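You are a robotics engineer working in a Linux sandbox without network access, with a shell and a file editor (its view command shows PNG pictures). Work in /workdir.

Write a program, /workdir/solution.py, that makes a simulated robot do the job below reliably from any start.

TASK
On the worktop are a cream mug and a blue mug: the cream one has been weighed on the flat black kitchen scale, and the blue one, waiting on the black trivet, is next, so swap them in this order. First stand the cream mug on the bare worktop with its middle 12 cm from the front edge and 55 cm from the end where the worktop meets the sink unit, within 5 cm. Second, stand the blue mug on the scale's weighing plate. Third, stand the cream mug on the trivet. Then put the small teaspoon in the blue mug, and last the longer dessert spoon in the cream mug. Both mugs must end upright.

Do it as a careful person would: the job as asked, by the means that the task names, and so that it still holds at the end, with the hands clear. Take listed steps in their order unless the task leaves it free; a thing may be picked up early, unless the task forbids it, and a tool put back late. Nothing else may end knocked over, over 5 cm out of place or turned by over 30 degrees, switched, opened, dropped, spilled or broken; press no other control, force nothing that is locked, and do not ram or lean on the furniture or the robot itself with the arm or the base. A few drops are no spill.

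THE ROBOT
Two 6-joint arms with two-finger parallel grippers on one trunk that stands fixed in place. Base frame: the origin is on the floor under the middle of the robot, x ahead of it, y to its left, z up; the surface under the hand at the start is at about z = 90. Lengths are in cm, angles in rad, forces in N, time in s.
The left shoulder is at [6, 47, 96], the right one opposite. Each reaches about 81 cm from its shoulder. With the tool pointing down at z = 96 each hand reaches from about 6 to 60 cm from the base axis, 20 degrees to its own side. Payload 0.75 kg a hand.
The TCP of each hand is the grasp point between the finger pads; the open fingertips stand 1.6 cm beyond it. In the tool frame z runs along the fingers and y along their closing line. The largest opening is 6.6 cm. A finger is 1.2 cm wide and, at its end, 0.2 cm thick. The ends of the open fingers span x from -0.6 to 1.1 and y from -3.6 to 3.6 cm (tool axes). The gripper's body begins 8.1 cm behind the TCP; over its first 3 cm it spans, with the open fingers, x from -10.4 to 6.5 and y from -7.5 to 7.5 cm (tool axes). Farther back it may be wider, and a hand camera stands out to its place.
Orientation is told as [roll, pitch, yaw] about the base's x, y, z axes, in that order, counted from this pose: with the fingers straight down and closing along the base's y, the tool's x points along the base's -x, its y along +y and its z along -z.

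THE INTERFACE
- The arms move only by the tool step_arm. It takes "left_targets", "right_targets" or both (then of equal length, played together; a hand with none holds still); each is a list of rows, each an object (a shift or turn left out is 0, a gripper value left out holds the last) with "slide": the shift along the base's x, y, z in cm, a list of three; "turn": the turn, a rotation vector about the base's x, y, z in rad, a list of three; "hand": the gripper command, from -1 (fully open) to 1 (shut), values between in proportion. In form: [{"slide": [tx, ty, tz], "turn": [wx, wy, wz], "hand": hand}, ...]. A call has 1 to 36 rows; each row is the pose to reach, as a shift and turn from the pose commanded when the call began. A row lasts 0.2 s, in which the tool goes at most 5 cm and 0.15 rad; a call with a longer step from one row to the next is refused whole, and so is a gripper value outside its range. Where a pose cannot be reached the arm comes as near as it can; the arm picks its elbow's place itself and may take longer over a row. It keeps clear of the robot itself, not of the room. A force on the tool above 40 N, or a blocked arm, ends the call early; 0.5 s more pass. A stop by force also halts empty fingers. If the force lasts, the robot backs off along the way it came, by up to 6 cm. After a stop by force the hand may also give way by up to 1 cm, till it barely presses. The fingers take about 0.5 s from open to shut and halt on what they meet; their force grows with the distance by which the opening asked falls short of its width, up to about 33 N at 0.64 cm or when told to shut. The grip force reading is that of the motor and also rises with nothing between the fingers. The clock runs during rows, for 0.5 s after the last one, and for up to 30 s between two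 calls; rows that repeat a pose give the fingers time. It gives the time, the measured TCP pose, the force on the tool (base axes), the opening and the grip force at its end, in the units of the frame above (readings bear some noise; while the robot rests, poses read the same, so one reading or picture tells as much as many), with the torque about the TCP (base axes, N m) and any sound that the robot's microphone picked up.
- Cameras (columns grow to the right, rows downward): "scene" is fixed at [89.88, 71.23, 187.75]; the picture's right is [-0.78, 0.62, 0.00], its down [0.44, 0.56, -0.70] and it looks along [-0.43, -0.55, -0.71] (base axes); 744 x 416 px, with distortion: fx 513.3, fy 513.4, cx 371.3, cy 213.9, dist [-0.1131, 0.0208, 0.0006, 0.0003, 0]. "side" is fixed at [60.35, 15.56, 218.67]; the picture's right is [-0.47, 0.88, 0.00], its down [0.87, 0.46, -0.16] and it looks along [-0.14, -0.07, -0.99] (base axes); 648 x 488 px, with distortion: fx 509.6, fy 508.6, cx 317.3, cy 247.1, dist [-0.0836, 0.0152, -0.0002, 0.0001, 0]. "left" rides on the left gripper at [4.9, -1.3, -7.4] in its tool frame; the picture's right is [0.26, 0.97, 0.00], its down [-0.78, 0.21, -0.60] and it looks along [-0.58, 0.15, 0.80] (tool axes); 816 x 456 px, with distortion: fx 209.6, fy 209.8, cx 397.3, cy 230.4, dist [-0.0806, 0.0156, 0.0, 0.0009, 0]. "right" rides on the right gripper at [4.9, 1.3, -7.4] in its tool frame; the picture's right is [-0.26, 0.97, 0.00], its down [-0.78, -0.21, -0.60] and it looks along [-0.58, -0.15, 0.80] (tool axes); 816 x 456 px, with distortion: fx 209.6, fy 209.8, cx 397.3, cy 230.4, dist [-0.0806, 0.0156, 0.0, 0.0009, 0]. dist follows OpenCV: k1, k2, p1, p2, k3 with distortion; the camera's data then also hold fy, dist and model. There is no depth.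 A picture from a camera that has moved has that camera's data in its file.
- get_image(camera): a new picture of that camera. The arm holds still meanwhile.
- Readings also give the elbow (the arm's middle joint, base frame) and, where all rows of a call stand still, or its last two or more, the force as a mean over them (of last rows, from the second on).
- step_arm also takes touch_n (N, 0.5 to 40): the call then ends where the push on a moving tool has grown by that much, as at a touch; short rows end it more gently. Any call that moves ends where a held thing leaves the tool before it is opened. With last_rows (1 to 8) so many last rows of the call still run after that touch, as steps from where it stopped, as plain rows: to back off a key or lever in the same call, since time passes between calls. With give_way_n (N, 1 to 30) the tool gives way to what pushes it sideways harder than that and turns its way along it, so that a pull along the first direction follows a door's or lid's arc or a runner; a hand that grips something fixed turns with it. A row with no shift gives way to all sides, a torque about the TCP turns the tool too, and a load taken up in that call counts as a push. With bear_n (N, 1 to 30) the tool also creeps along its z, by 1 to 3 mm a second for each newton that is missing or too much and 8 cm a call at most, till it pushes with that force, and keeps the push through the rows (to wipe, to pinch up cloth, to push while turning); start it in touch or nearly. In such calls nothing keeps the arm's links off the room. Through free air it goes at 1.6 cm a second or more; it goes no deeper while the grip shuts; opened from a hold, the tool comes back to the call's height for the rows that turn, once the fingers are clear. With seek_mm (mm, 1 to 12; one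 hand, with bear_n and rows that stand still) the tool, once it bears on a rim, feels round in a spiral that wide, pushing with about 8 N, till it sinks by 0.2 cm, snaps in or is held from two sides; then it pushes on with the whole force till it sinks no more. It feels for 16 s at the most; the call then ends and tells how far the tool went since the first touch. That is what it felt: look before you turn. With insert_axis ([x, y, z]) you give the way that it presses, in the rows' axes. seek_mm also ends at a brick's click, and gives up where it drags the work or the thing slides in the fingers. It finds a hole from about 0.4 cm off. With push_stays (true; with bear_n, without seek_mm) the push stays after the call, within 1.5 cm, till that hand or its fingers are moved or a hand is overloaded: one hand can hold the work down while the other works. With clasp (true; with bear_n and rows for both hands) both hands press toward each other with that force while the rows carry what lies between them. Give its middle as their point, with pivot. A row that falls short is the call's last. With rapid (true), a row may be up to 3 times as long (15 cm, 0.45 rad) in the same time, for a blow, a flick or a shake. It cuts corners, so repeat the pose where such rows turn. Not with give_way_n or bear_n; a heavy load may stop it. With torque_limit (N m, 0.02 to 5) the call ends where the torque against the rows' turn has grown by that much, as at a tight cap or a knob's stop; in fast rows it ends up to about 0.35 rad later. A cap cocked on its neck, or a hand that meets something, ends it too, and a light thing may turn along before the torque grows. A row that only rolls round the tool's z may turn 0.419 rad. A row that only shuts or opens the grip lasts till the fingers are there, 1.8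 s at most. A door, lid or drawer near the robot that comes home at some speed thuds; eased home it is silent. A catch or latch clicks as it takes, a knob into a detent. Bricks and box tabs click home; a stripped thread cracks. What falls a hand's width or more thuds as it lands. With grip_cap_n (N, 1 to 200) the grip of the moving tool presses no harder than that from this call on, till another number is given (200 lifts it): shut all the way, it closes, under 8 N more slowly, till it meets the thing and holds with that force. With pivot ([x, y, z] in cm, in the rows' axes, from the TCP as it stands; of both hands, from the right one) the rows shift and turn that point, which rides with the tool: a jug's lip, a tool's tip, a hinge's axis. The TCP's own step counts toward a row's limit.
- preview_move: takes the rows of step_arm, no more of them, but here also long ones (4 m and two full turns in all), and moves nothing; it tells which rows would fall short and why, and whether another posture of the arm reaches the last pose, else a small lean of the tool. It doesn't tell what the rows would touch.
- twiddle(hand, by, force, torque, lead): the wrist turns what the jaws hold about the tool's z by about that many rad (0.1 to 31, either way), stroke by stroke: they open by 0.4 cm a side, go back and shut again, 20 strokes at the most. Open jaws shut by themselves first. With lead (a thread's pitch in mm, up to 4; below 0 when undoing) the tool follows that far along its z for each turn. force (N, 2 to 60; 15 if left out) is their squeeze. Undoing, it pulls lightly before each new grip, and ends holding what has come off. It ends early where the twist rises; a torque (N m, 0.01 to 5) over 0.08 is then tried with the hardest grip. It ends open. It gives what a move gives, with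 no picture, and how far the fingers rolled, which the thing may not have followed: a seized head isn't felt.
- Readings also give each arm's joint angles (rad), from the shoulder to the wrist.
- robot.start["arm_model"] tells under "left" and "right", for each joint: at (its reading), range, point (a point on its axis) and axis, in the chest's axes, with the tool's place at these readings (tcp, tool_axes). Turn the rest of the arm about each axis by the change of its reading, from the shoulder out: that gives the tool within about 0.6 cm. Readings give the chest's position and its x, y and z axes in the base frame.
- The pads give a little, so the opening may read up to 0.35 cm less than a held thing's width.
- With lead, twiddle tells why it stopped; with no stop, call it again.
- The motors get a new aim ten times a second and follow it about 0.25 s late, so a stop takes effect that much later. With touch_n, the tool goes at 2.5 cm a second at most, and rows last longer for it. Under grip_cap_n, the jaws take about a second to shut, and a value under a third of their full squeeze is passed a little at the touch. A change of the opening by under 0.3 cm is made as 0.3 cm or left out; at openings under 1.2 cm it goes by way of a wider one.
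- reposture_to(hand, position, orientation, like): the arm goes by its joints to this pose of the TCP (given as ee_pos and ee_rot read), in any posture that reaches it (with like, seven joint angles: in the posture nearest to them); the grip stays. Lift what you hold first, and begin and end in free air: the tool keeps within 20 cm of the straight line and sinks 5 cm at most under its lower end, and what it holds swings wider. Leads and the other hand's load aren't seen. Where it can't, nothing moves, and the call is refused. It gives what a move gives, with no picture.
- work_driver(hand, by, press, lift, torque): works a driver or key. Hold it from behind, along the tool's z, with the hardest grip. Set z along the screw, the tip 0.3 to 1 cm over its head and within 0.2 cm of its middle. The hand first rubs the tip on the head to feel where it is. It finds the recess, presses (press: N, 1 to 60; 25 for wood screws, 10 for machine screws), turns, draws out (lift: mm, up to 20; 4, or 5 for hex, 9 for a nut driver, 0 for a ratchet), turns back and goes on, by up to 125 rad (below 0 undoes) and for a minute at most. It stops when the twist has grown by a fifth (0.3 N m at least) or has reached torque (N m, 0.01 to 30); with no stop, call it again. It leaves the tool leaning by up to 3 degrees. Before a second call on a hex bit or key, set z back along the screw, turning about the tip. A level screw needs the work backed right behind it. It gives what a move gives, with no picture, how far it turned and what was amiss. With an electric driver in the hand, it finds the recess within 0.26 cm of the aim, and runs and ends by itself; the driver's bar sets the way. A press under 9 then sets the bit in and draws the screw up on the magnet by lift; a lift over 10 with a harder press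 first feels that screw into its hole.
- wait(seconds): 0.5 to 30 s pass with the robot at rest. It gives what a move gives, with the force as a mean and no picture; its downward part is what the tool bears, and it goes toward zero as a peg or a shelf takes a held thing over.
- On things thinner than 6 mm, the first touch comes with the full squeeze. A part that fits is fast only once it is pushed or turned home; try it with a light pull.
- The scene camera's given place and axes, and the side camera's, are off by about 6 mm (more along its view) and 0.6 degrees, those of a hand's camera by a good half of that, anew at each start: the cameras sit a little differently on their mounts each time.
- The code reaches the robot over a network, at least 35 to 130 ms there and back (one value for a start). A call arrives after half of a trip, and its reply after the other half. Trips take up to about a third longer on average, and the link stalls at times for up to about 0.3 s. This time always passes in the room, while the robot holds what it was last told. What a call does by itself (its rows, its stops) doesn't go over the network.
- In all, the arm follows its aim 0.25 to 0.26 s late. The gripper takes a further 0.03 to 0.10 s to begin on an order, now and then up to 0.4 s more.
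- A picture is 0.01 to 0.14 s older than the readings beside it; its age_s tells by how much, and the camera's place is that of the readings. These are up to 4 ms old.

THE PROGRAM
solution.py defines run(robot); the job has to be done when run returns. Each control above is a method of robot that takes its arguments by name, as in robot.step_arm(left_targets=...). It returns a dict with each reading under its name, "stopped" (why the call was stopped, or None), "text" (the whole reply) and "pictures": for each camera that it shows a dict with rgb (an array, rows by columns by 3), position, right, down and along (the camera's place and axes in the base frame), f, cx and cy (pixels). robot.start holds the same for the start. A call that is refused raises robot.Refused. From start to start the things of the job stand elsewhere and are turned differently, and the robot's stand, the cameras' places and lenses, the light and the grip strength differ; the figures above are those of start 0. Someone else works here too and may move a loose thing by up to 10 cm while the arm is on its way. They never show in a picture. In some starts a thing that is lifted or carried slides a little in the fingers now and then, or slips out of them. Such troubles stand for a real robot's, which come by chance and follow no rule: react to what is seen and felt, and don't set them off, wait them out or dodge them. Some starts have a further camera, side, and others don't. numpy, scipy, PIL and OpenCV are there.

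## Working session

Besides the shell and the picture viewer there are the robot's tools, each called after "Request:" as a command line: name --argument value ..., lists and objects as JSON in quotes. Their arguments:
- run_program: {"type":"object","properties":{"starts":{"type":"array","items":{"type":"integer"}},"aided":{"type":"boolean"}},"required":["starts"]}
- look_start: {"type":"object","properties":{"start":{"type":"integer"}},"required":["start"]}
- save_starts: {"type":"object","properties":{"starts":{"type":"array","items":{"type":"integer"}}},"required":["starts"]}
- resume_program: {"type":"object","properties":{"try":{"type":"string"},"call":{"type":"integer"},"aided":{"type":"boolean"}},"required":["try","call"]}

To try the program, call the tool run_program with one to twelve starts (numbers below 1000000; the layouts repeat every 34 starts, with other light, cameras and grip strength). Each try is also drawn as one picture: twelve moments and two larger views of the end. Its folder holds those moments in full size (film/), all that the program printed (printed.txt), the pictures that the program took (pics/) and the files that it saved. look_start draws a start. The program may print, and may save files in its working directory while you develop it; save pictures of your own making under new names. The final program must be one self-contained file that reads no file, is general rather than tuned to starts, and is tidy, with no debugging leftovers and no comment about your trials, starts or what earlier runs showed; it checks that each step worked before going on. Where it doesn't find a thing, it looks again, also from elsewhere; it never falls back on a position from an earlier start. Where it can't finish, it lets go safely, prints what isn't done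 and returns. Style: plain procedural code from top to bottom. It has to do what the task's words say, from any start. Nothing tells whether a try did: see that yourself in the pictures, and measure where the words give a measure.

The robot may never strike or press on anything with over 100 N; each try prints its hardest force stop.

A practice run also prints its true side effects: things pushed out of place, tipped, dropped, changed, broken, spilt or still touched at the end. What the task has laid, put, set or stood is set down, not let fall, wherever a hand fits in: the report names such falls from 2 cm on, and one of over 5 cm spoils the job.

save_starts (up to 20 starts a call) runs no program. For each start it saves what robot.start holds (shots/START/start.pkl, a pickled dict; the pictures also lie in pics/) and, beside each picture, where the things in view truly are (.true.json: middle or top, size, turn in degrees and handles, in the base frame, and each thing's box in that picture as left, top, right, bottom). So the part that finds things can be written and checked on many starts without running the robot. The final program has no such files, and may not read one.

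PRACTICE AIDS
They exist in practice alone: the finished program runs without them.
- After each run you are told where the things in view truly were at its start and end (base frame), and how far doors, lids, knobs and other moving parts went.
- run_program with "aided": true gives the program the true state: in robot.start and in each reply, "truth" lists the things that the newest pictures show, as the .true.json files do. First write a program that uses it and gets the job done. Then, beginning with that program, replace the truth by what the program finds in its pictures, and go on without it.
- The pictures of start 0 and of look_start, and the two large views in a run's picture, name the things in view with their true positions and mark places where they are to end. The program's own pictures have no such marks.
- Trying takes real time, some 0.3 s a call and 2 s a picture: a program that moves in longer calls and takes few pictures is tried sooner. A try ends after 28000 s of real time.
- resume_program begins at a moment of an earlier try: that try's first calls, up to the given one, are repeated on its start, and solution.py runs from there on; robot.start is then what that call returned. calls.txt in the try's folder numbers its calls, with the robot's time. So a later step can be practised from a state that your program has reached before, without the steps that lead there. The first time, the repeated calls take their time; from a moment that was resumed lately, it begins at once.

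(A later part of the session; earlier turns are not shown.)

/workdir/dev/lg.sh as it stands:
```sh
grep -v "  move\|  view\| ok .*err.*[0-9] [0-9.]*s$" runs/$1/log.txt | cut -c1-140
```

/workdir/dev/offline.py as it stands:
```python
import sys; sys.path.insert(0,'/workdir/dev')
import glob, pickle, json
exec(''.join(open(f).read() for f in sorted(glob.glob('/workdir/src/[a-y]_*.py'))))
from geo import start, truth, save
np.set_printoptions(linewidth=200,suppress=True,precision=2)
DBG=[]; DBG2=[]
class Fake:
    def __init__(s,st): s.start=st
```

Request:
run_program --starts '[3,33,11,13,16,17,18,19,21,22,23,24]' --aided true

```text
start 3: the program ran to its end; ended at 286 s after 162 calls; force stops 0; side effects: none; picture: runs/013_start3/film.png
truly, at the start (base frame, cm): mug middle [54.8, 2.6, 96.5], turned -90.0 degrees; clear worktop end top [60.0, 9.0, 90.0], turned -90.0 degrees; mug middle [55.0, -15.4, 96.5], turned -90.0 degrees; kitchen scale pan top [54.8, 4.4, 91.8], turned -90.0 degrees; trivet top [55.0, -13.6, 91.8], turned -90.0 degrees; teaspoon middle [39.3, 21.4, 90.7], turned -87.0 degrees; spoon middle [35.5, -28.5, 90.9], turned -134.0 degrees; kitchen scale tare button middle [44.4, -1.1, 91.9], slid to -0.0 (shut 0.0, open 0.2); trivet middle [55.0, -13.6, 90.9], turned -90.0 degrees; kitchen scale middle [53.0, 4.4, 90.9], turned -90.0 degrees
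truly, at the end (base frame, cm): mug middle [54.9, -15.3, 96.5], turned -116.0 degrees; clear worktop end top [60.0, 9.0, 90.0], turned -90.0 degrees; mug middle [53.1, 0.4, 96.5], turned -79.0 degrees; kitchen scale pan top [54.8, 4.4, 91.8], turned -90.0 degrees; trivet top [55.0, -13.6, 91.8], turned -90.0 degrees; teaspoon middle [54.4, 0.3, 99.1], turned 137.0 degrees; spoon middle [58.0, -12.3, 100.1], turned -145.0 degrees
truly, parts that move: kitchen scale tare button slides from 0 (shut) to 2 (open) mm: -0 at the start, -0 to -0 on the way, -0 at the end

start 33: the program ran to its end; ended at 258 s after 145 calls; force stops 0; side effects: none; picture: runs/013_start33/film.png
truly, at the start (base frame, cm): mug middle [49.8, -7.5, 96.5], turned -90.0 degrees; clear worktop end top [55.0, 9.0, 90.0], turned -90.0 degrees; mug middle [50.0, -25.5, 96.5], turned -90.0 degrees; kitchen scale pan top [49.8, -5.7, 91.8], turned -90.0 degrees; trivet top [50.0, -23.7, 91.8], turned -90.0 degrees; teaspoon middle [29.3, 13.0, 90.7], turned -35.0 degrees; spoon middle [25.4, -43.5, 90.9], turned -92.0 degrees; kitchen scale tare button middle [39.4, -11.2, 91.9], slid to -0.0 (shut 0.0, open 0.2); trivet middle [50.0, -23.7, 90.9], turned -90.0 degrees; kitchen scale middle [48.0, -5.7, 90.9], turned -90.0 degrees
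truly, at the end (base frame, cm): mug middle [50.4, -25.1, 96.5], turned -93.0 degrees; clear worktop end top [55.0, 9.0, 90.0], turned -90.0 degrees; mug middle [51.6, -6.5, 96.5], turned -55.0 degrees; kitchen scale pan top [49.8, -5.7, 91.8], turned -90.0 degrees; trivet top [50.0, -23.7, 91.8], turned -90.0 degrees; teaspoon middle [52.2, -6.9, 99.0], turned 130.0 degrees; spoon middle [52.7, -21.9, 100.0], turned -150.0 degrees; trivet middle [50.0, -23.7, 90.9], turned -90.0 degrees; kitchen scale tare button middle [39.4, -11.2, 91.9], slid to -0.0 (shut 0.0, open 0.2)
truly, parts that move: kitchen scale tare button slides from 0 (shut) to 2 (open) mm: -0 at the start, -0 to -0 on the way, -0 at the end; top drawer unit drawer slides from 0 (shut) to 475 (open) mm: 0 at the start, 0 to 0 on the way, 0 at the end

start 11: the program ran to its end; ended at 346 s after 194 calls; force stops 1, the hardest at 40 N; side effects: none; picture: runs/013_start11/film.png
truly, at the start (base frame, cm): mug middle [49.8, 8.0, 96.5], turned -90.0 degrees; clear worktop end top [55.0, 24.0, 90.0], turned -90.0 degrees; mug middle [50.0, -10.0, 96.5], turned -90.0 degrees; kitchen scale pan top [49.8, 9.8, 91.8], turned -90.0 degrees; trivet top [50.0, -8.2, 91.8], turned -90.0 degrees; teaspoon middle [34.6, 27.7, 90.7], turned 57.0 degrees; spoon middle [30.9, -16.5, 90.9], turned 67.0 degrees; new carbon filter middle [63.0, -55.0, 90.3], its own corners [[45.1, -29.0, 90.4], [45.2, -81.2, 90.4], [80.9, -81.2, 90.4], [81.0, -28.9, 90.4]], 100% lying open; top drawer unit drawer middle [45.7, -57.7, 77.8], slid to 0.0 (shut 0.0, open 47.5); new grease filter middle [63.0, -55.0, 90.1], its own corners [[45.1, -29.0, 90.1], [45.2, -81.2, 90.1], [80.9, -81.2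, 90.1], [80.9, -28.9, 90.1]], 100% lying open
truly, at the end (base frame, cm): mug middle [49.3, -9.2, 96.5], turned -127.0 degrees; clear worktop end top [55.0, 24.0, 90.0], turned -90.0 degrees; mug middle [48.8, 5.8, 96.5], turned -74.0 degrees; kitchen scale pan top [49.8, 9.8, 91.8], turned -90.0 degrees; trivet top [50.0, -8.2, 91.8], turned -90.0 degrees; teaspoon middle [50.1, 5.8, 99.1], turned 134.0 degrees; spoon middle [55.1, -9.8, 92.9], turned 78.0 degrees; new carbon filter middle [63.0, -55.0, 90.3], its own corners [[45.1, -29.0, 90.4], [45.2, -81.2, 90.4], [80.9, -81.2, 90.4], [81.0, -28.9, 90.4]], 100% lying open; new grease filter middle [63.0, -55.0, 90.1], its own corners [[45.1, -29.0, 90.1], [45.2, -81.2, 90.1], [80.9, -81.2, 90.1], [80.9, -28.9, 90.1]], 100% lying open; top drawer unit drawer middle [45.7, -57.7, 77.8], slid to 0.0 (shut 0.0, open 47.5)
truly, parts that move: top drawer unit drawer slides from 0 (shut) to 475 (open) mm: 0 at the start, 0 to 0 on the way, 0 at the end; kitchen scale tare button slides from 0 (shut) to 2 (open) mm: -0 at the start, -0 to -0 on the way, -0 at the end
Not done, as the dessert spoon cannot be found: putting the dessert spoon in the cream mug; checking that the mugs still stand right

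start 13: the program ran to its end; ended at 282 s after 175 calls; force stops 0; side effects: none; picture: runs/013_start13/film.png
truly, at the start (base frame, cm): mug middle [49.8, -10.7, 96.5], turned -90.0 degrees; clear worktop end top [55.0, 4.0, 90.0], turned -90.0 degrees; mug middle [50.0, -28.7, 96.5], turned -90.0 degrees; kitchen scale pan top [49.8, -8.9, 91.8], turned -90.0 degrees; trivet top [50.0, -26.9, 91.8], turned -90.0 degrees; teaspoon middle [30.8, 9.7, 90.7], turned -170.0 degrees; spoon middle [29.6, -31.7, 90.9], turned 84.0 degrees; kitchen scale tare button middle [39.4, -14.4, 91.9], slid to -0.0 (shut 0.0, open 0.2); trivet middle [50.0, -26.9, 90.9], turned -90.0 degrees; kitchen scale middle [48.0, -8.9, 90.9], turned -90.0 degrees
truly, at the end (base frame, cm): mug middle [50.6, -28.0, 96.5], turned -95.0 degrees; clear worktop end top [55.0, 4.0, 90.0], turned -90.0 degrees; mug middle [51.4, -10.3, 96.5], turned -61.0 degrees; kitchen scale pan top [49.8, -8.9, 91.8], turned -90.0 degrees; trivet top [50.0, -26.9, 91.8], turned -90.0 degrees; teaspoon middle [52.3, -10.8, 99.2], turned 123.0 degrees; spoon middle [29.6, -31.7, 90.9], turned 84.0 degrees; trivet middle [50.0, -26.9, 90.9], turned -90.0 degrees; kitchen scale tare button middle [39.4, -14.4, 91.9], slid to -0.0 (shut 0.0, open 0.2)
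truly, parts that move: kitchen scale tare button slides from 0 (shut) to 2 (open) mm: -0 at the start, -0 to -0 on the way, -0 at the end
Not done, as the teaspoon cannot be found: putting the teaspoon in the blue mug; putting the dessert spoon in the cream mug; checking that the mugs still stand right

start 16: the program ran to its end; ended at 298 s after 187 calls; force stops 0; side effects: none; picture: runs/013_start16/film.png
truly, at the start (base frame, cm): mug middle [49.8, 8.1, 96.5], turned -90.0 degrees; clear worktop end top [55.0, 24.0, 90.0], turned -90.0 degrees; mug middle [50.0, -9.9, 96.5], turned -90.0 degrees; kitchen scale pan top [49.8, 9.9, 91.8], turned -90.0 degrees; trivet top [50.0, -8.1, 91.8], turned -90.0 degrees; teaspoon middle [38.1, 27.0, 90.7], turned -163.0 degrees; spoon middle [33.2, -31.1, 90.9], turned -169.0 degrees; new carbon filter middle [63.0, -55.0, 90.3], its own corners [[45.1, -29.0, 90.4], [45.2, -81.2, 90.4], [80.9, -81.2, 90.4], [81.0, -28.9, 90.4]], 100% lying open; top drawer unit drawer middle [45.7, -57.7, 77.8], slid to 0.0 (shut 0.0, open 47.5); new grease filter middle [63.0, -55.0, 90.1], its own corners [[45.1, -29.0, 90.1], [45.2, -81.2, 90.1], [80.9, -81.2, 90.1], [80.9, -28.9, 90.1]], 100% lying open
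truly, at the end (base frame, cm): mug middle [50.4, -8.6, 96.5], turned -97.0 degrees; clear worktop end top [55.0, 24.0, 90.0], turned -90.0 degrees; mug middle [49.0, 6.6, 96.5], turned -66.0 degrees; kitchen scale pan top [49.8, 9.9, 91.8], turned -90.0 degrees; trivet top [50.0, -8.1, 91.8], turned -90.0 degrees; teaspoon middle [50.1, 6.4, 99.2], turned 135.0 degrees; spoon middle [52.6, -5.0, 100.1], turned -141.0 degrees; new carbon filter middle [63.0, -55.0, 90.3], its own corners [[45.1, -29.0, 90.4], [45.2, -81.2, 90.4], [80.9, -81.2, 90.4], [81.0, -28.9, 90.4]], 100% lying open; new grease filter middle [63.0, -55.0, 90.1], its own corners [[45.1, -29.0, 90.1], [45.2, -81.2, 90.1], [80.9, -81.2, 90.1], [80.9, -28.9, 90.1]], 100% lying open; top drawer unit drawer middle [45.7, -57.7, 77.8], slid to 0.0 (shut 0.0, open 47.5)
truly, parts that move: top drawer unit drawer slides from 0 (shut) to 475 (open) mm: 0 at the start, 0 to 0 on the way, 0 at the end; kitchen scale tare button slides from 0 (shut) to 2 (open) mm: -0 at the start, -0 to -0 on the way, -0 at the end

start 17: the program ran to its end; ended at 267 s after 155 calls; force stops 0; side effects: none; picture: runs/013_start17/film.png
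truly, at the start (base frame, cm): mug middle [49.8, 7.5, 96.5], turned -90.0 degrees; clear worktop end top [55.0, 24.0, 90.0], turned -90.0 degrees; mug middle [50.0, -10.5, 96.5], turned -90.0 degrees; kitchen scale pan top [49.8, 9.3, 91.8], turned -90.0 degrees; trivet top [50.0, -8.7, 91.8], turned -90.0 degrees; teaspoon middle [34.4, 27.0, 90.7], turned 14.0 degrees; spoon middle [29.0, -25.4, 90.9], turned -37.0 degrees; new carbon filter middle [63.0, -55.0, 90.3], its own corners [[45.1, -29.0, 90.4], [45.2, -81.2, 90.4], [80.9, -81.2, 90.4], [81.0, -28.9, 90.4]], 100% lying open; top drawer unit drawer middle [45.7, -57.7, 77.8], slid to 0.0 (shut 0.0, open 47.5); new grease filter middle [63.0, -55.0, 90.1], its own corners [[45.1, -29.0, 90.1], [45.2, -81.2, 90.1], [80.9, -81.2, 90.1], [80.9, -28.9, 90.1]], 100% lying open
truly, at the end (base frame, cm): mug middle [49.4, -9.8, 96.5], turned -123.0 degrees; clear worktop end top [55.0, 24.0, 90.0], turned -90.0 degrees; mug middle [48.7, 5.9, 96.5], turned -76.0 degrees; kitchen scale pan top [49.8, 9.3, 91.8], turned -90.0 degrees; trivet top [50.0, -8.7, 91.8], turned -90.0 degrees; teaspoon middle [50.0, 6.0, 99.0], turned 136.0 degrees; spoon middle [52.6, -6.8, 100.1], turned -140.0 degrees; new carbon filter middle [63.0, -55.0, 90.3], its own corners [[45.1, -29.0, 90.4], [45.2, -81.2, 90.4], [80.9, -81.2, 90.4], [81.0, -28.9, 90.4]], 100% lying open; new grease filter middle [63.0, -55.0, 90.1], its own corners [[45.1, -29.0, 90.1], [45.2, -81.2, 90.1], [80.9, -81.2, 90.1], [80.9, -28.9, 90.1]], 100% lying open; top drawer unit drawer middle [45.7, -57.7, 77.8], slid to 0.0 (shut 0.0, open 47.5)
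truly, parts that move: top drawer unit drawer slides from 0 (shut) to 475 (open) mm: 0 at the start, 0 to 0 on the way, 0 at the end; kitchen scale tare button slides from 0 (shut) to 2 (open) mm: -0 at the start, -0 to -0 on the way, -0 at the end; left pan cupboard door turns from 0 (shut) to 94 (open) degrees: 0 at the start, 0 to 0 on the way, 0 at the end; right pan cupboard door turns from 0 (shut) to 94 (open) degrees: 0 at the start, 0 to 0 on the way, 0 at the end

start 18: the program ran to its end; ended at 610 s after 328 calls; force stops 3, the hardest at 40 N; side effects: none; picture: runs/013_start18/film.png
truly, at the start (base frame, cm): mug middle [49.8, 8.5, 96.5], turned -90.0 degrees; clear worktop end top [55.0, 24.0, 90.0], turned -90.0 degrees; mug middle [50.0, -9.5, 96.5], turned -90.0 degrees; kitchen scale pan top [49.8, 10.3, 91.8], turned -90.0 degrees; trivet top [50.0, -7.7, 91.8], turned -90.0 degrees; teaspoon middle [26.3, 25.1, 90.7], turned -105.0 degrees; spoon middle [33.5, -31.2, 90.9], turned 8.0 degrees; new carbon filter middle [63.0, -55.0, 90.3], its own corners [[45.1, -29.0, 90.4], [45.2, -81.2, 90.4], [80.9, -81.2, 90.4], [81.0, -28.9, 90.4]], 100% lying open; top drawer unit drawer middle [45.7, -57.7, 77.8], slid to 0.0 (shut 0.0, open 47.5); new grease filter middle [63.0, -55.0, 90.1], its own corners [[45.1, -29.0, 90.1], [45.2, -81.2, 90.1], [80.9, -81.2, 90.1], [80.9, -28.9, 90.1]], 100% lying open
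truly, at the end (base frame, cm): mug middle [49.6, -8.6, 96.5], turned -126.0 degrees; clear worktop end top [55.0, 24.0, 90.0], turned -90.0 degrees; mug middle [48.9, 6.3, 96.5], turned -67.0 degrees; kitchen scale pan top [49.8, 10.3, 91.8], turned -90.0 degrees; trivet top [50.0, -7.7, 91.8], turned -90.0 degrees; teaspoon middle [50.0, 5.9, 99.2], turned 138.0 degrees; spoon middle [52.8, -5.5, 100.2], turned -128.0 degrees; new carbon filter middle [63.0, -55.0, 90.3], its own corners [[45.1, -29.0, 90.4], [45.2, -81.2, 90.4], [80.9, -81.2, 90.4], [81.0, -28.9, 90.4]], 100% lying open; new grease filter middle [63.0, -55.0, 90.1], its own corners [[45.1, -29.0, 90.1], [45.2, -81.2, 90.1], [80.9, -81.2, 90.1], [80.9, -28.9, 90.1]], 100% lying open; top drawer unit drawer middle [45.7, -57.7, 77.8], slid to 0.0 (shut 0.0, open 47.5)
truly, parts that move: top drawer unit drawer slides from 0 (shut) to 475 (open) mm: 0 at the start, 0 to 0 on the way, 0 at the end; kitchen scale tare button slides from 0 (shut) to 2 (open) mm: -0 at the start, -0 to -0 on the way, -0 at the end

start 19: the program ran to its end; ended at 300 s after 186 calls; force stops 0; side effects: none; picture: runs/013_start19/film.png
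truly, at the start (base frame, cm): mug middle [49.8, 6.8, 96.5], turned -90.0 degrees; clear worktop end top [55.0, 14.0, 90.0], turned -90.0 degrees; mug middle [50.0, -11.2, 96.5], turned -90.0 degrees; kitchen scale pan top [49.8, 8.6, 91.8], turned -90.0 degrees; trivet top [50.0, -9.4, 91.8], turned -90.0 degrees; teaspoon middle [31.0, 21.2, 90.7], turned 73.0 degrees; spoon middle [31.0, -26.0, 90.9], turned -110.0 degrees
truly, at the end (base frame, cm): mug middle [50.3, -10.3, 96.5], turned -111.0 degrees; clear worktop end top [55.0, 14.0, 90.0], turned -90.0 degrees; mug middle [49.0, 5.4, 96.5], turned -67.0 degrees; kitchen scale pan top [49.8, 8.6, 91.8], turned -90.0 degrees; trivet top [50.0, -9.4, 91.8], turned -90.0 degrees; teaspoon middle [49.9, 5.4, 99.0], turned 135.0 degrees; spoon middle [53.0, -6.8, 100.0], turned -142.0 degrees; new carbon filter middle [63.0, -65.0, 90.3], its own corners [[45.1, -39.0, 90.4], [45.2, -91.2, 90.4], [80.9, -91.2, 90.4], [81.0, -38.9, 90.4]], 100% lying open; new grease filter middle [63.0, -65.0, 90.1], its own corners [[45.1, -39.0, 90.1], [45.2, -91.2, 90.1], [80.9, -91.2, 90.1], [80.9, -38.9, 90.1]], 100% lying open
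truly, parts that move: kitchen scale tare button slides from 0 (shut) to 2 (open) mm: -0 at the start, -0 to -0 on the way, -0 at the end; left pan cupboard door turns from 0 (shut) to 94 (open) degrees: 0 at the start, 0 to 0 on the way, 0 at the end; right pan cupboard door turns from 0 (shut) to 94 (open) degrees: 0 at the start, 0 to 0 on the way, 0 at the end; top drawer unit drawer slides from 0 (shut) to 475 (open) mm: 0 at the start, 0 to 0 on the way, 0 at the end

start 21: the program ran to its end; ended at 88 s after 47 calls; force stops 0; side effects: none; picture: runs/013_start21/film.png
truly, at the start (base frame, cm): mug middle [49.8, 1.4, 96.5], turned -90.0 degrees; clear worktop end top [55.0, 9.0, 90.0], turned -90.0 degrees; mug middle [50.0, -16.6, 96.5], turned -90.0 degrees; kitchen scale pan top [49.8, 3.2, 91.8], turned -90.0 degrees; trivet top [50.0, -14.8, 91.8], turned -90.0 degrees; teaspoon middle [36.0, 18.8, 90.7], turned 42.0 degrees; spoon middle [34.0, -36.3, 90.9], turned 15.0 degrees; kitchen scale tare button middle [39.4, -2.3, 91.9], slid to -0.0 (shut 0.0, open 0.2); trivet middle [50.0, -14.8, 90.9], turned -90.0 degrees; kitchen scale middle [48.0, 3.2, 90.9], turned -90.0 degrees
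truly, at the end (base frame, cm): mug middle [49.8, 1.4, 96.5], turned -90.0 degrees; clear worktop end top [55.0, 9.0, 90.0], turned -90.0 degrees; mug middle [50.0, -16.6, 96.5], turned -90.0 degrees; kitchen scale pan top [49.8, 3.2, 91.8], turned -90.0 degrees; trivet top [50.0, -14.8, 91.8], turned -90.0 degrees; teaspoon middle [36.0, 18.8, 90.7], turned 42.0 degrees; spoon middle [34.0, -36.3, 90.9], turned 15.0 degrees; trivet middle [50.0, -14.8, 90.9], turned -90.0 degrees
truly, parts that move: kitchen scale tare button slides from 0 (shut) to 2 (open) mm: -0 at the start, -0 to -0 on the way, -0 at the end
Not done, as the dessert spoon cannot be found: finding the things; standing the cream mug on the worktop; standing the blue mug on the scale; standing the cream mug on the trivet; putting the teaspoon in the blue mug; putting the dessert spoon in the cream mug; checking that the mugs still stand right

start 22: the program ran to its end; ended at 274 s after 166 calls; force stops 0; side effects: none; picture: runs/013_start22/film.png
truly, at the start (base frame, cm): mug middle [54.8, -4.2, 96.5], turned -90.0 degrees; clear worktop end top [60.0, 14.0, 90.0], turned -90.0 degrees; mug middle [55.0, -22.2, 96.5], turned -90.0 degrees; kitchen scale pan top [54.8, -2.4, 91.8], turned -90.0 degrees; trivet top [55.0, -20.4, 91.8], turned -90.0 degrees; teaspoon middle [32.0, 20.3, 90.7], turned 55.0 degrees; spoon middle [32.3, -39.2, 90.9], turned 94.0 degrees; kitchen scale tare button middle [44.4, -7.9, 91.9], slid to -0.0 (shut 0.0, open 0.2); trivet middle [55.0, -20.4, 90.9], turned -90.0 degrees; kitchen scale middle [53.0, -2.4, 90.9], turned -90.0 degrees
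truly, at the end (base frame, cm): mug middle [55.1, -21.9, 96.5], turned -97.0 degrees; clear worktop end top [60.0, 14.0, 90.0], turned -90.0 degrees; mug middle [54.7, -5.0, 96.5], turned -80.0 degrees; kitchen scale pan top [54.8, -2.4, 91.8], turned -90.0 degrees; trivet top [55.0, -20.4, 91.8], turned -90.0 degrees; teaspoon middle [56.1, -5.0, 99.1], turned 136.0 degrees; spoon middle [32.3, -39.2, 90.9], turned 94.0 degrees; trivet middle [55.0, -20.4, 90.9], turned -90.0 degrees
truly, parts that move: kitchen scale tare button slides from 0 (shut) to 2 (open) mm: -0 at the start, -0 to -0 on the way, -0 at the end
Not done, as the teaspoon cannot be found: putting the teaspoon in the blue mug; putting the dessert spoon in the cream mug; checking that the mugs still stand right

start 23: the program ran to its end; ended at 258 s after 153 calls; force stops 0; side effects: none; picture: runs/013_start23/film.png
truly, at the start (base frame, cm): mug middle [49.8, 7.7, 96.5], turned -90.0 degrees; clear worktop end top [55.0, 14.0, 90.0], turned -90.0 degrees; mug middle [50.0, -10.3, 96.5], turned -90.0 degrees; kitchen scale pan top [49.8, 9.5, 91.8], turned -90.0 degrees; trivet top [50.0, -8.5, 91.8], turned -90.0 degrees; teaspoon middle [28.3, 27.4, 90.7], turned 134.0 degrees; spoon middle [30.8, -29.7, 90.9], turned -53.0 degrees
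truly, at the end (base frame, cm): mug middle [50.3, -9.5, 96.5], turned -117.0 degrees; clear worktop end top [55.0, 14.0, 90.0], turned -90.0 degrees; mug middle [48.6, 5.9, 96.5], turned -75.0 degrees; kitchen scale pan top [49.8, 9.5, 91.8], turned -90.0 degrees; trivet top [50.0, -8.5, 91.8], turned -90.0 degrees; teaspoon middle [50.1, 6.1, 99.1], turned 135.0 degrees; spoon middle [53.3, -6.2, 100.1], turned -135.0 degrees; new carbon filter middle [63.0, -65.0, 90.3], its own corners [[45.1, -39.0, 90.4], [45.2, -91.2, 90.4], [80.9, -91.2, 90.4], [81.0, -38.9, 90.4]], 100% lying open; new grease filter middle [63.0, -65.0, 90.1], its own corners [[45.1, -39.0, 90.1], [45.2, -91.2, 90.1], [80.9, -91.2, 90.1], [80.9, -38.9, 90.1]], 100% lying open
truly, parts that move: kitchen scale tare button slides from 0 (shut) to 2 (open) mm: -0 at the start, -0 to -0 on the way, -0 at the end

start 24: the program ran to its end; ended at 294 s after 176 calls; force stops 0; side effects: none; picture: runs/013_start24/film.png
truly, at the start (base frame, cm): mug middle [54.8, 6.4, 96.5], turned -90.0 degrees; clear worktop end top [60.0, 14.0, 90.0], turned -90.0 degrees; mug middle [55.0, -11.6, 96.5], turned -90.0 degrees; kitchen scale pan top [54.8, 8.2, 91.8], turned -90.0 degrees; trivet top [55.0, -9.8, 91.8], turned -90.0 degrees; teaspoon middle [34.7, 20.6, 90.7], turned -111.0 degrees; spoon middle [32.6, -28.0, 90.9], turned -80.0 degrees; kitchen scale tare button middle [44.4, 2.7, 91.9], slid to -0.0 (shut 0.0, open 0.2); trivet middle [55.0, -9.8, 90.9], turned -90.0 degrees; kitchen scale middle [53.0, 8.2, 90.9], turned -90.0 degrees
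truly, at the end (base frame, cm): mug middle [54.8, -11.1, 96.5], turned -109.0 degrees; clear worktop end top [60.0, 14.0, 90.0], turned -90.0 degrees; mug middle [53.7, 5.1, 96.5], turned -71.0 degrees; kitchen scale pan top [54.8, 8.2, 91.8], turned -90.0 degrees; trivet top [55.0, -9.8, 91.8], turned -90.0 degrees; teaspoon middle [55.0, 5.2, 99.0], turned 139.0 degrees; spoon middle [57.5, -7.9, 100.0], turned -143.0 degrees
truly, parts that move: kitchen scale tare button slides from 0 (shut) to 2 (open) mm: -0 at the start, -0 to -0 on the way, -0 at the end
```

```bash
cd /workdir && sh dev/lg.sh 013_start11 | tail -42; echo; grep -h "shows" runs/013*/log.txt | tr '\n' ';'
```

```text
      T 94 teaspoon (34.7, 27.7, 93.5) 57.0 7
      T 95 teaspoon (34.7, 27.8, 104.3) 57.0 6
      T 97 teaspoon (42.5, 13.2, 111.9) 139.0 69
      T 98 teaspoon (49.2, 7.0, 112.0) 143.0 82
      T 103 teaspoon (49.2, 6.7, 99.9) 139.0 82
      T 104 teaspoon (50.1, 5.8, 99.1) 134.0 72
 -> dip_spoon left teaspoon blue mug True cpu 34
 shows blue mug True [ 20.99   1.65 100.  ]
 -> spoon_is_in left blue mug True cpu 35
 -> put_spoon teaspoon blue mug None cpu 35
== put_spoon dessert spoon cream mug
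 -> plan_spoon dessert spoon cream mug ('right', ([ 29.81, -18.46,  91.6 ]), ([ 0., -0., -1.])) cpu 36
      T 120 spoon (30.8, -16.4, 90.9) 67.0 2
   STOP 120 stopped in row 1 (right hand): the force on the tool passed its limit at 40 N (the readings are from after the stop); the comman
  shut 1.22 2.0
 -> pinch_handle dessert spoon cream mug right cpu 37
      T 121 spoon (31.0, -16.2, 93.6) 67.0 22
      T 122 spoon (29.6, -18.5, 101.5) 76.0 81
      T 123 spoon (29.6, -18.5, 101.7) 75.0 80
      T 124 spoon (44.3, -11.6, 112.3) 69.0 110
      T 125 spoon (46.9, -11.4, 114.0) 39.0 111
      T 126 spoon (52.9, -5.9, 114.8) 40.0 109
      T 130 spoon (52.8, -6.2, 114.8) 39.0 108
      T 131 spoon (53.3, -5.5, 103.1) 40.0 127
      T 132 spoon (56.0, -5.7, 98.5) 64.0 119
      T 133 spoon (55.1, -9.8, 92.9) 78.0 171
 -> dip_spoon right dessert spoon cream mug True cpu 39
 shows cream mug False [  1.3    0.91 100.  ]
 shows cream mug False [  1.78   1.15 100.  ]
 shows cream mug False [  1.58   0.41 100.  ]
 shows cream mug False [  1.09   0.38 100.  ]
 -> spoon_is_in right cream mug False cpu 42
 loc #147 dessert spoon MISS r [ 0.12  1.   11.34] best [38.49  0.79 49.36 -2.42] 1.0s
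 loc #151 dessert spoon MISS rff [ 0.12  0.   13.28] best [43.71 -2.67 31.43  2.39] 0.9s
 loc #156 dessert spoon MISS lff [ 0.1   1.   18.74] best [38.51 19.33 57.25 19.36] 0.7s
 loc #161 dessert spoon MISS rff [ 0.21  0.83 19.53] best [ 57.42 -16.92  44.04 -31.15] 1.0s
 loc #166 dessert spoon MISS lff [ 0.08  1.   12.46] best [31.9  25.1  36.45 13.5 ] 0.9s
 loc #171 dessert spoon MISS rff [ 0.2   1.   18.78] best [ 56.19 -16.58  44.11 -30.95] 1.0s
 loc #176 dessert spoon MISS lff [ 0.1   1.   14.03] best [35.21 16.82 36.59  2.85] 1.1s
 loc #181 dessert spoon MISS rff [ 0.11  0.74 14.55] best [ 57.8  -18.57  47.58 -28.93] 1.0s
 loc #186 dessert spoon MISS lff [ 0.11  1.   12.61] best [35.47 17.59 36.11  5.  ] 0.7s
 loc #191 dessert spoon MISS rff [ 0.21  1.   19.4 ] best [ 56.33 -16.    43.99 -30.96] 1.1s

 shows blue mug True [ 20.99   1.65 100.  ]; shows cream mug False [  1.3    0.91 100.  ]; shows cream mug False [  1.78   1.15 100.  ]; shows cream mug False [  1.58   0.41 100.  ]; shows cream mug False [  1.09   0.38 100.  ]; shows blue mug False [  2.59   0.89 100.  ]; shows blue mug False [  2.33   0.74 100.  ]; shows blue mug False [  2.39   1.55 100.  ]; shows blue mug False [  3.17   1.78 100.  ]; shows blue mug False [  2.03   0.89 100.  ]; shows blue mug True [  7.07   2.38 100.  ]; shows cream mug True [ 31.3    2.72 100.  ]; shows blue mug True [ 16.     2.24 100.  ]; shows cream mug True [ 14.22   1.49 100.  ]; shows blue mug False [  2.04   0.76 100.  ]; shows blue mug False [  3.05   1.18 100.  ]; shows blue mug False [  1.16   0.71 100.  ]; shows blue mug False [  0.94   0.76 100.  ]; shows blue mug False [  4.58   1.69 100.  ]; shows blue mug True [ 11.98   2.1  100.  ]; shows cream mug True [  9.85   1.27 100.  ]; shows blue mug True [  8.99   1.22 100.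  ]; shows cream mug True [ 21.1    1.89 100.  ]; shows blue mug False [  4.09   1.27 100.  ]; shows blue mug False [  3.42   1.09 100.  ]; shows blue mug False [  2.3    1.03 100.  ]; shows blue mug False [  1.91   1.11 100.  ]; shows blue mug True [  9.1    1.56 100.  ]; shows cream mug True [ 33.27   1.75 100.  ]; shows blue mug True [  9.14   1.4  100.  ]; shows cream mug True [ 36.28   3.35 100.  ]; shows blue mug True [ 14.86   2.13 100.  ]; shows cream mug True [ 31.12   2.23 100.  ]; shows blue mug True [  9.41   1.64 100.  ]; shows cream mug True [ 16.51   1.48 100.  ];
```

```bash
cd /workdir && sh dev/lg.sh 013_start21 | tail -14; echo; sh dev/lg.sh 013_start18 | grep -v " T " | tail -50
```

```text
      T 1 mug (50.0, -16.6, 96.5) -90.0 0
      T 1 kitchen scale pan (49.8, 3.2, 91.8) -90.0 None
      T 1 trivet (50.0, -14.8, 91.8) -90.0 None
      T 1 teaspoon (36.0, 18.8, 90.7) 42.0 0
      T 1 spoon (34.0, -36.3, 90.9) 15.0 0
 loc #4 dessert spoon MISS rlrlff [ 0.25  1.   13.54] best [31.97 42.08 33.12 55.57] 3.2s
 loc #9 dessert spoon MISS lff [ 0.13  0.   13.03] best [42.04 22.27 32.17 13.76] 0.8s
 loc #14 dessert spoon MISS rff [ 0.21  0.   18.43] best [ 53.39 -24.94  35.34 -21.24] 1.0s
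 loc #19 dessert spoon MISS lff [ 0.1   1.   13.56] best [43.13 13.27 56.69 13.31] 1.0s
 loc #24 dessert spoon MISS rff [ 0.16  0.92 15.16] best [ 52.16 -24.69  37.   -24.27] 1.0s
 loc #29 dessert spoon MISS lff [ 0.08  1.   11.84] best [42.07 23.07 35.37 13.31] 0.8s
 loc #34 dessert spoon MISS rff [ 0.22  0.   18.88] best [ 44.03 -36.35  25.35 -39.1 ] 1.1s
 loc #39 dessert spoon MISS lff [ 0.1   1.   12.75] best [39.94 19.4  44.65 31.24] 1.0s
 loc #44 dessert spoon MISS rff [ 0.3   0.   12.76] best [ 43.31 -33.97  30.56 -33.36] 1.1s

== put_spoon teaspoon blue mug
 -> plan_spoon teaspoon blue mug ('left', ([27.42, 29.91, 91.6 ]), ([ 0.,  0., -1.])) cpu 38
   STOP 136 stopped in row 1 (left hand): the force on the tool passed its limit at 40 N (the readings are from after the stop); the command
  shut 2.44 0.0
 -> pinch_handle teaspoon blue mug None cpu 39
 -> plan_spoon teaspoon blue mug ('left', ([27.5 , 29.94, 91.6 ]), ([ 0.,  0., -1.])) cpu 41
   STOP 149 stopped in row 1 (left hand): the force on the tool passed its limit at 40 N (the readings are from after the stop); the command
  shut 1.38 0.8
 -> pinch_handle teaspoon blue mug left cpu 42
 -> dip_spoon left teaspoon blue mug True cpu 43
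 shows blue mug False [  2.04   0.76 100.  ]
 shows blue mug False [  3.05   1.18 100.  ]
 shows blue mug False [  1.16   0.71 100.  ]
 shows blue mug False [  0.94   0.76 100.  ]
 -> spoon_is_in left blue mug False cpu 46
 -> plan_spoon teaspoon blue mug ('left', ([27.33, 29.93, 91.6 ]), ([ 0.,  0., -1.])) cpu 48
   STOP 187 stopped in row 1 (left hand): the force on the tool passed its limit at 40 N (the readings are from after the stop); the command
  shut 2.46 0.1
 -> pinch_handle teaspoon blue mug None cpu 49
 -> plan_spoon teaspoon blue mug ('left', ([27.36, 29.93, 91.6 ]), ([ 0.,  0., -1.])) cpu 50
  shut 0.83 23.3
 -> pinch_handle teaspoon blue mug left cpu 51
   REACH 206 ["left hand out of reach, approached as far as the arm can: row 4 (row 4: the arm can't take that pose from this posture; short
 -> dip_spoon left teaspoon blue mug False cpu 53
 -> plan_spoon teaspoon blue mug ('left', ([27.44, 29.88, 91.6 ]), ([ 0.,  0., -1.])) cpu 54
  shut 0.81 23.4
 -> pinch_handle teaspoon blue mug left cpu 55
   REACH 238 ["left hand out of reach, approached as far as the arm can: row 4 (row 4: the arm can't take that pose from this posture; short
 -> dip_spoon left teaspoon blue mug False cpu 57
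 -> plan_spoon teaspoon blue mug ('left', ([27.48, 29.82, 91.6 ]), ([ 0.,  0., -1.])) cpu 59
  shut 0.81 23.2
 -> pinch_handle teaspoon blue mug left cpu 60
 -> dip_spoon left teaspoon blue mug True cpu 61
 shows blue mug False [  4.58   1.69 100.  ]
 shows blue mug True [ 11.98   2.1  100.  ]
 -> spoon_is_in left blue mug True cpu 63
 -> put_spoon teaspoon blue mug None cpu 63
== put_spoon dessert spoon cream mug
 -> plan_spoon dessert spoon cream mug ('right', ([ 31.27, -31.16,  91.6 ]), ([ 0., -0., -1.])) cpu 64
  shut 0.78 23.0
 -> pinch_handle dessert spoon cream mug right cpu 65
 -> dip_spoon right dessert spoon cream mug True cpu 67
   REACH 315 ["right hand out of reach, approached as far as the arm can: row 3 (row 3: the arm can't take that pose from this posture; shor
 shows cream mug True [  9.85   1.27 100.  ]
 -> spoon_is_in right cream mug True cpu 67
 -> put_spoon dessert spoon cream mug None cpu 67
== stand_mug blue mug scale 5.0
 -> stand_mug blue mug scale None cpu 68
== stand_mug cream mug trivet 5.0
 -> stand_mug cream mug trivet None cpu 69
```

```bash
cd /workdir && grep -B3 -A1 "STOP" runs/013_start1[18]/log.txt | grep "move\|STOP\|shut" | cut -d/ -f3- | cut -c1-190; grep -A1 "REACH" runs/013_start18/log.txt | cut -c1-250; echo; for f in runs/013*/log.txt; do grep -B1 "  shut" $f | grep -A1 "move.* 91\.[0-9]\]" | grep -v "^--" | sed 's/.*err/err/; s/lag.*F/F/' | paste - - ; done | cut -c1-120; cat dev/data.py | head -60
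```

```text
log.txt-  move r #118 x1 t=207.1 [ 29.9 -18.4  93.1] err [-0.11  0.17 -0.18] [ 0.  -0.1  0.5] lag [ -7. -34.  -4.  -1.   5.  -1.] w 3.2 F [11.1, 13.6, 0.2]
log.txt-  move r #119 x1 t=208.5 [ 29.9 -18.4  91.4] err [0.04 0.   0.23] [0.1 0.  0.1] lag [-3.  5.  1. -3. -4.  8.] w 3.23 F [3.4, 3.3, 17.9]
log.txt:   STOP 120 stopped in row 1 (right hand): the force on the tool passed its limit at 40 N (the readings are from after the stop); the commanded pose is now the measured one
log.txt-  shut 1.22 2.0
log.txt-  move l #134 x1 t=194.8 [27.7 30.  93.1] err [ 0.17 -0.11  0.19] [-0.4  0.1  0.2] lag [  4.   2.   4. -10.  -3.   0.] w 3.2 F [-1.1, -1.5, 7.6]
log.txt-  move l #135 x1 t=196.2 [27.7 30.  91.4] err [0.13 0.05 0.3 ] [-0.4 -0.2  0.3] lag [ 5. 11.  4. -5. -5.  7.] w 3.29 F [1.6, -0.6, 24.2]
log.txt:   STOP 136 stopped in row 1 (left hand): the force on the tool passed its limit at 40 N (the readings are from after the stop); the commanded pose is now the measured one
log.txt-  shut 2.44 0.0
log.txt-  move l #147 x1 t=224.3 [27.7 30.  93.1] err [-0.11 -0.12 -0.01] [ 0.1  0.1 -0.9] lag [ -4.  -2.   8.  -0. -10.   4.] w 3.2 F [0.3, -0.5, 6.7]
log.txt-  move l #148 x1 t=225.7 [27.7 30.  91.4] err [-0.07  0.01  0.24] [ 0.1 -0.3 -0.4] lag [ -5.   7.   9.   4. -17.   5.] w 3.24 F [-2.1, 3.5, 15.8]
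log.txt:   STOP 149 stopped in row 1 (left hand): the force on the tool passed its limit at 40 N (the readings are from after the stop); the commanded pose is now the measured one
log.txt-  shut 1.38 0.8
log.txt-  move l #185 x2 t=305.6 [27.5 30.  93.1] err [-0.    0.06  0.1 ] [-0.3 -0.2  0.2] lag [  2.   7.  -2.  -5. -10.  -4.] w 3.2 F [-3.5, 3.7, 3.4]
log.txt-  move l #186 x1 t=307.0 [27.5 30.  91.4] err [-0.01 -0.02  0.24] [ 0.3 -0.  -0.1] lag [ -4.   7.  13.   2. -23.  -9.] w 3.2 F [0.3, -0.7, 20.9]
log.txt:   STOP 187 stopped in row 1 (left hand): the force on the tool passed its limit at 40 N (the readings are from after the stop); the commanded pose is now the measured one
log.txt-  shut 2.46 0.1
   REACH 206 ["left hand out of reach, approached as far as the arm can: row 4 (row 4: the arm can't take that pose from this posture; short by 0.7 cm and 0.017 rad)"]
  move l #206 x1 t=356.0 [ 48.7   7.3 116.7] err [-0.75  1.22 -0.31] [ 2.   2.5 -0.9] lag [0. 0. 0. 0. 0. 0.] w 0.83 F [-10.8, 8.3, -2.7]
--
   REACH 238 ["left hand out of reach, approached as far as the arm can: row 4 (row 4: the arm can't take that pose from this posture; short by 0.7 cm and 0.017 rad)"]
  move l #238 x1 t=429.5 [ 48.9   7.6 116.5] err [-1.12  1.36 -0.15] [ 2.5  2.2 -0.3] lag [0. 0. 0. 0. 0. 0.] w 0.83 F [-8.6, 10.4, -3.4]
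--
   REACH 315 ["right hand out of reach, approached as far as the arm can: row 3 (row 3: the arm can't take that pose from this posture; short by 1.5 cm and 0.0 rad)"]
  move r #315 x1 t=594.6 [ 44.8 -14.4 114. ] err [ 0.05  0.02 -1.57] [-1.6  0.8 -0.3] lag [0. 0. 0. 0. 0. 0.] w 6.6 F [1.7, -2.2, -8.7]

err [ 0.1  -0.03  0.25] [-0.   0.1 -0.1] F [5.9, -3.9, 15.1]	  shut 0.82 33.0
err [0.04 0.01 0.15] [-0.1 -0.1 -0.2] F [2.7, 0.8, 13.7]	  shut 0.79 33.1
err [-0.05 -0.06  0.28] [-0.4  0.3 -0.1] F [0.0, -0.2, 13.9]	  shut 0.81 23.4
err [ 0.01 -0.02  0.24] [-0.2  0.  -0.3] F [-1.4, 3.2, 13.5]	  shut 0.81 23.2
err [0.51 0.05 0.04] [ 0.  -1.7 -0.2] F [4.8, -1.0, 18.0]	  shut 0.78 23.0
err [0.09 0.07 0.36] [ 0.2 -0.1  0. ] F [0.3, 2.1, 17.8]	  shut 0.82 32.5
err [ 0.01 -0.12  0.19] [-0.  -0.3 -0.2] F [2.2, 3.5, 16.7]	  shut 0.8 22.1
err [0.   0.08 0.16] [-0.1 -0.2  0.1] F [5.2, 2.6, 15.4]	  shut 0.79 33.0
err [-0.02 -0.05  0.26] [-0.1  0.1 -0. ] F [2.3, -0.3, 15.3]	  shut 0.0 21.9
err [0.08 0.04 0.16] [-0.2 -0.2  0.3] F [3.2, 3.7, 17.5]	  shut 0.81 28.5
err [-0.01 -0.03  0.18] [ 0.  -0.1 -0.1] F [4.0, -2.3, 13.7]	  shut 0.82 33.1
err [0.03 0.11 0.19] [-0.1 -0.3 -0.1] F [0.4, 2.7, 18.5]	  shut 0.82 33.2
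from offline import *
import os
def load(run):
    d=pickle.load(open(f'/workdir/runs/{run}/calls.pkl','rb'))
    for l in d['looks']:
        l['view']=dict(l['cam'],rgb=cv2.imdecode(np.frombuffer(l['png'],np.uint8),1))
    return d
def sheet(name,ims,cols,sc=1.0,labels=None):
    ims=[cv2.resize(i,None,fx=sc,fy=sc,interpolation=cv2.INTER_AREA if sc<1 else cv2.INTER_CUBIC) for i in ims]
    ims=[np.dstack([i]*3) if i.ndim==2 else i for i in ims]
    w=max(i.shape[1] for i in ims); h=max(i.shape[0] for i in ims)
    W=np.zeros((h*((len(ims)+cols-1)//cols),w*cols,3),np.uint8)
    for k,i in enumerate(ims):
        i=np.ascontiguousarray(i.astype(np.uint8))
        if labels: cv2.putText(i,str(labels[k]),(3,13),0,0.45,(255,0,0),1)
        W[(k//cols)*h:(k//cols)*h+i.shape[0],(k%cols)*w:(k%cols)*w+i.shape[1]]=i
    save(name,W)
def cached(s,noside=0): return pickle.load(open(f'/workdir/cache/{s}_{noside}.pkl','rb'))
def true_world(T):
    g=lambda n:[t for t in T if t['name']==n]
    out={}
    ms=[]
    for t in g('mug'):
        a=np.radians(t['yaw']); ms.append({'at':at_height(np.array(t['centre'])-1.85*level(a),round(t['foot_top_z'][0],1)),'yaw':a,'tilt':t['tilt']})
    out['mugs']=sorted(ms,key=lambda m:-m['at'][1])
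    for n,k in(('teaspoon','teaspoon'),('dessert spoon','spoon')):
        for t in g(k):
            a=wrap(np.radians(t['yaw'])+np.pi); out[n]={'at':at_height(np.array(t['centre'])-SPOONS[n]/2*level(a),t['foot_top_z'][0]),'yaw':a,'tilt':t['tilt']}
    for n,k in(('scale','kitchen scale pan'),('trivet','trivet')):
        for t in g(k):
            if 'top' in t: out[n]={'at':np.array(t['top']),'yaw':np.radians(t['yaw']+90)}
            elif n not in out: out[n]={'at':np.array(t['centre'])+0.9*UP,'yaw':np.radians(t['yaw']+90)}
    for t in g('clear worktop end'): out['edge'],out['end']=t['top'][0]-33,t['top'][1]+36
    return out
def start_truth(s):
    t=true_world(truth(s)); t['cream mug'],t['blue mug']=t['mugs']; return t
def ortho(v,box,cell,z=TOP,img=None):
    px=project(v,grid_of(box,cell,z)); im=sample(v['rgb'] if img is None else img,px)
    return im*(in_picture(v,px)[...,None] if im.ndim==3 else in_picture(v,px))
def ready(s,noside=0):
    w,V=cached(s,noside); return w,[prepared(w,v) for v in V]
def crop(v,P,size,img=None,out=160):
    c=project(v,np.array(P,float)); r=size*v['focal'][0]/max((np.array(P)-v['position'])@v['axes'][2],1)
    g=np.stack(np.meshgrid(np.linspace(-r,r,out)+c[0],np.linspace(-r,r,out)+c[1]),-1).astype(np.float32)
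    return cv2.remap(v['rgb'] if img is None else img,g,None,cv2.INTER_CUBIC),(lambda X:(project(v,X)-c+r)/(2*r)*(out-1))
def groups(run):
    d=load(run); G=[]; W={}
    for l in d['looks']:
        l['view']=prepared({'arms':l['arms']},l['view'])
        if G and l['call']<=G[-1][-1]['call']+1: G[-1].append(l)
        else: G.append([l])
    return d,G
def match_truth(l):
    T=true_world(l['truth']); old=l['things'] or {}
    ms=T['mugs']
    if len(ms)==2:
        if not old or MUGS[1] not in old: T['cream mug'],T['blue mug']=ms
        else:
            c=lambda a,b:min(length(a['at']-old[MUGS[0]]['at']),length(b['at']-old[MUGS[1]]['at']))
            T['cream mug'],T['blue mug']=ms if c(*ms)<c(*ms[::-1]) else ms[::-1]
```

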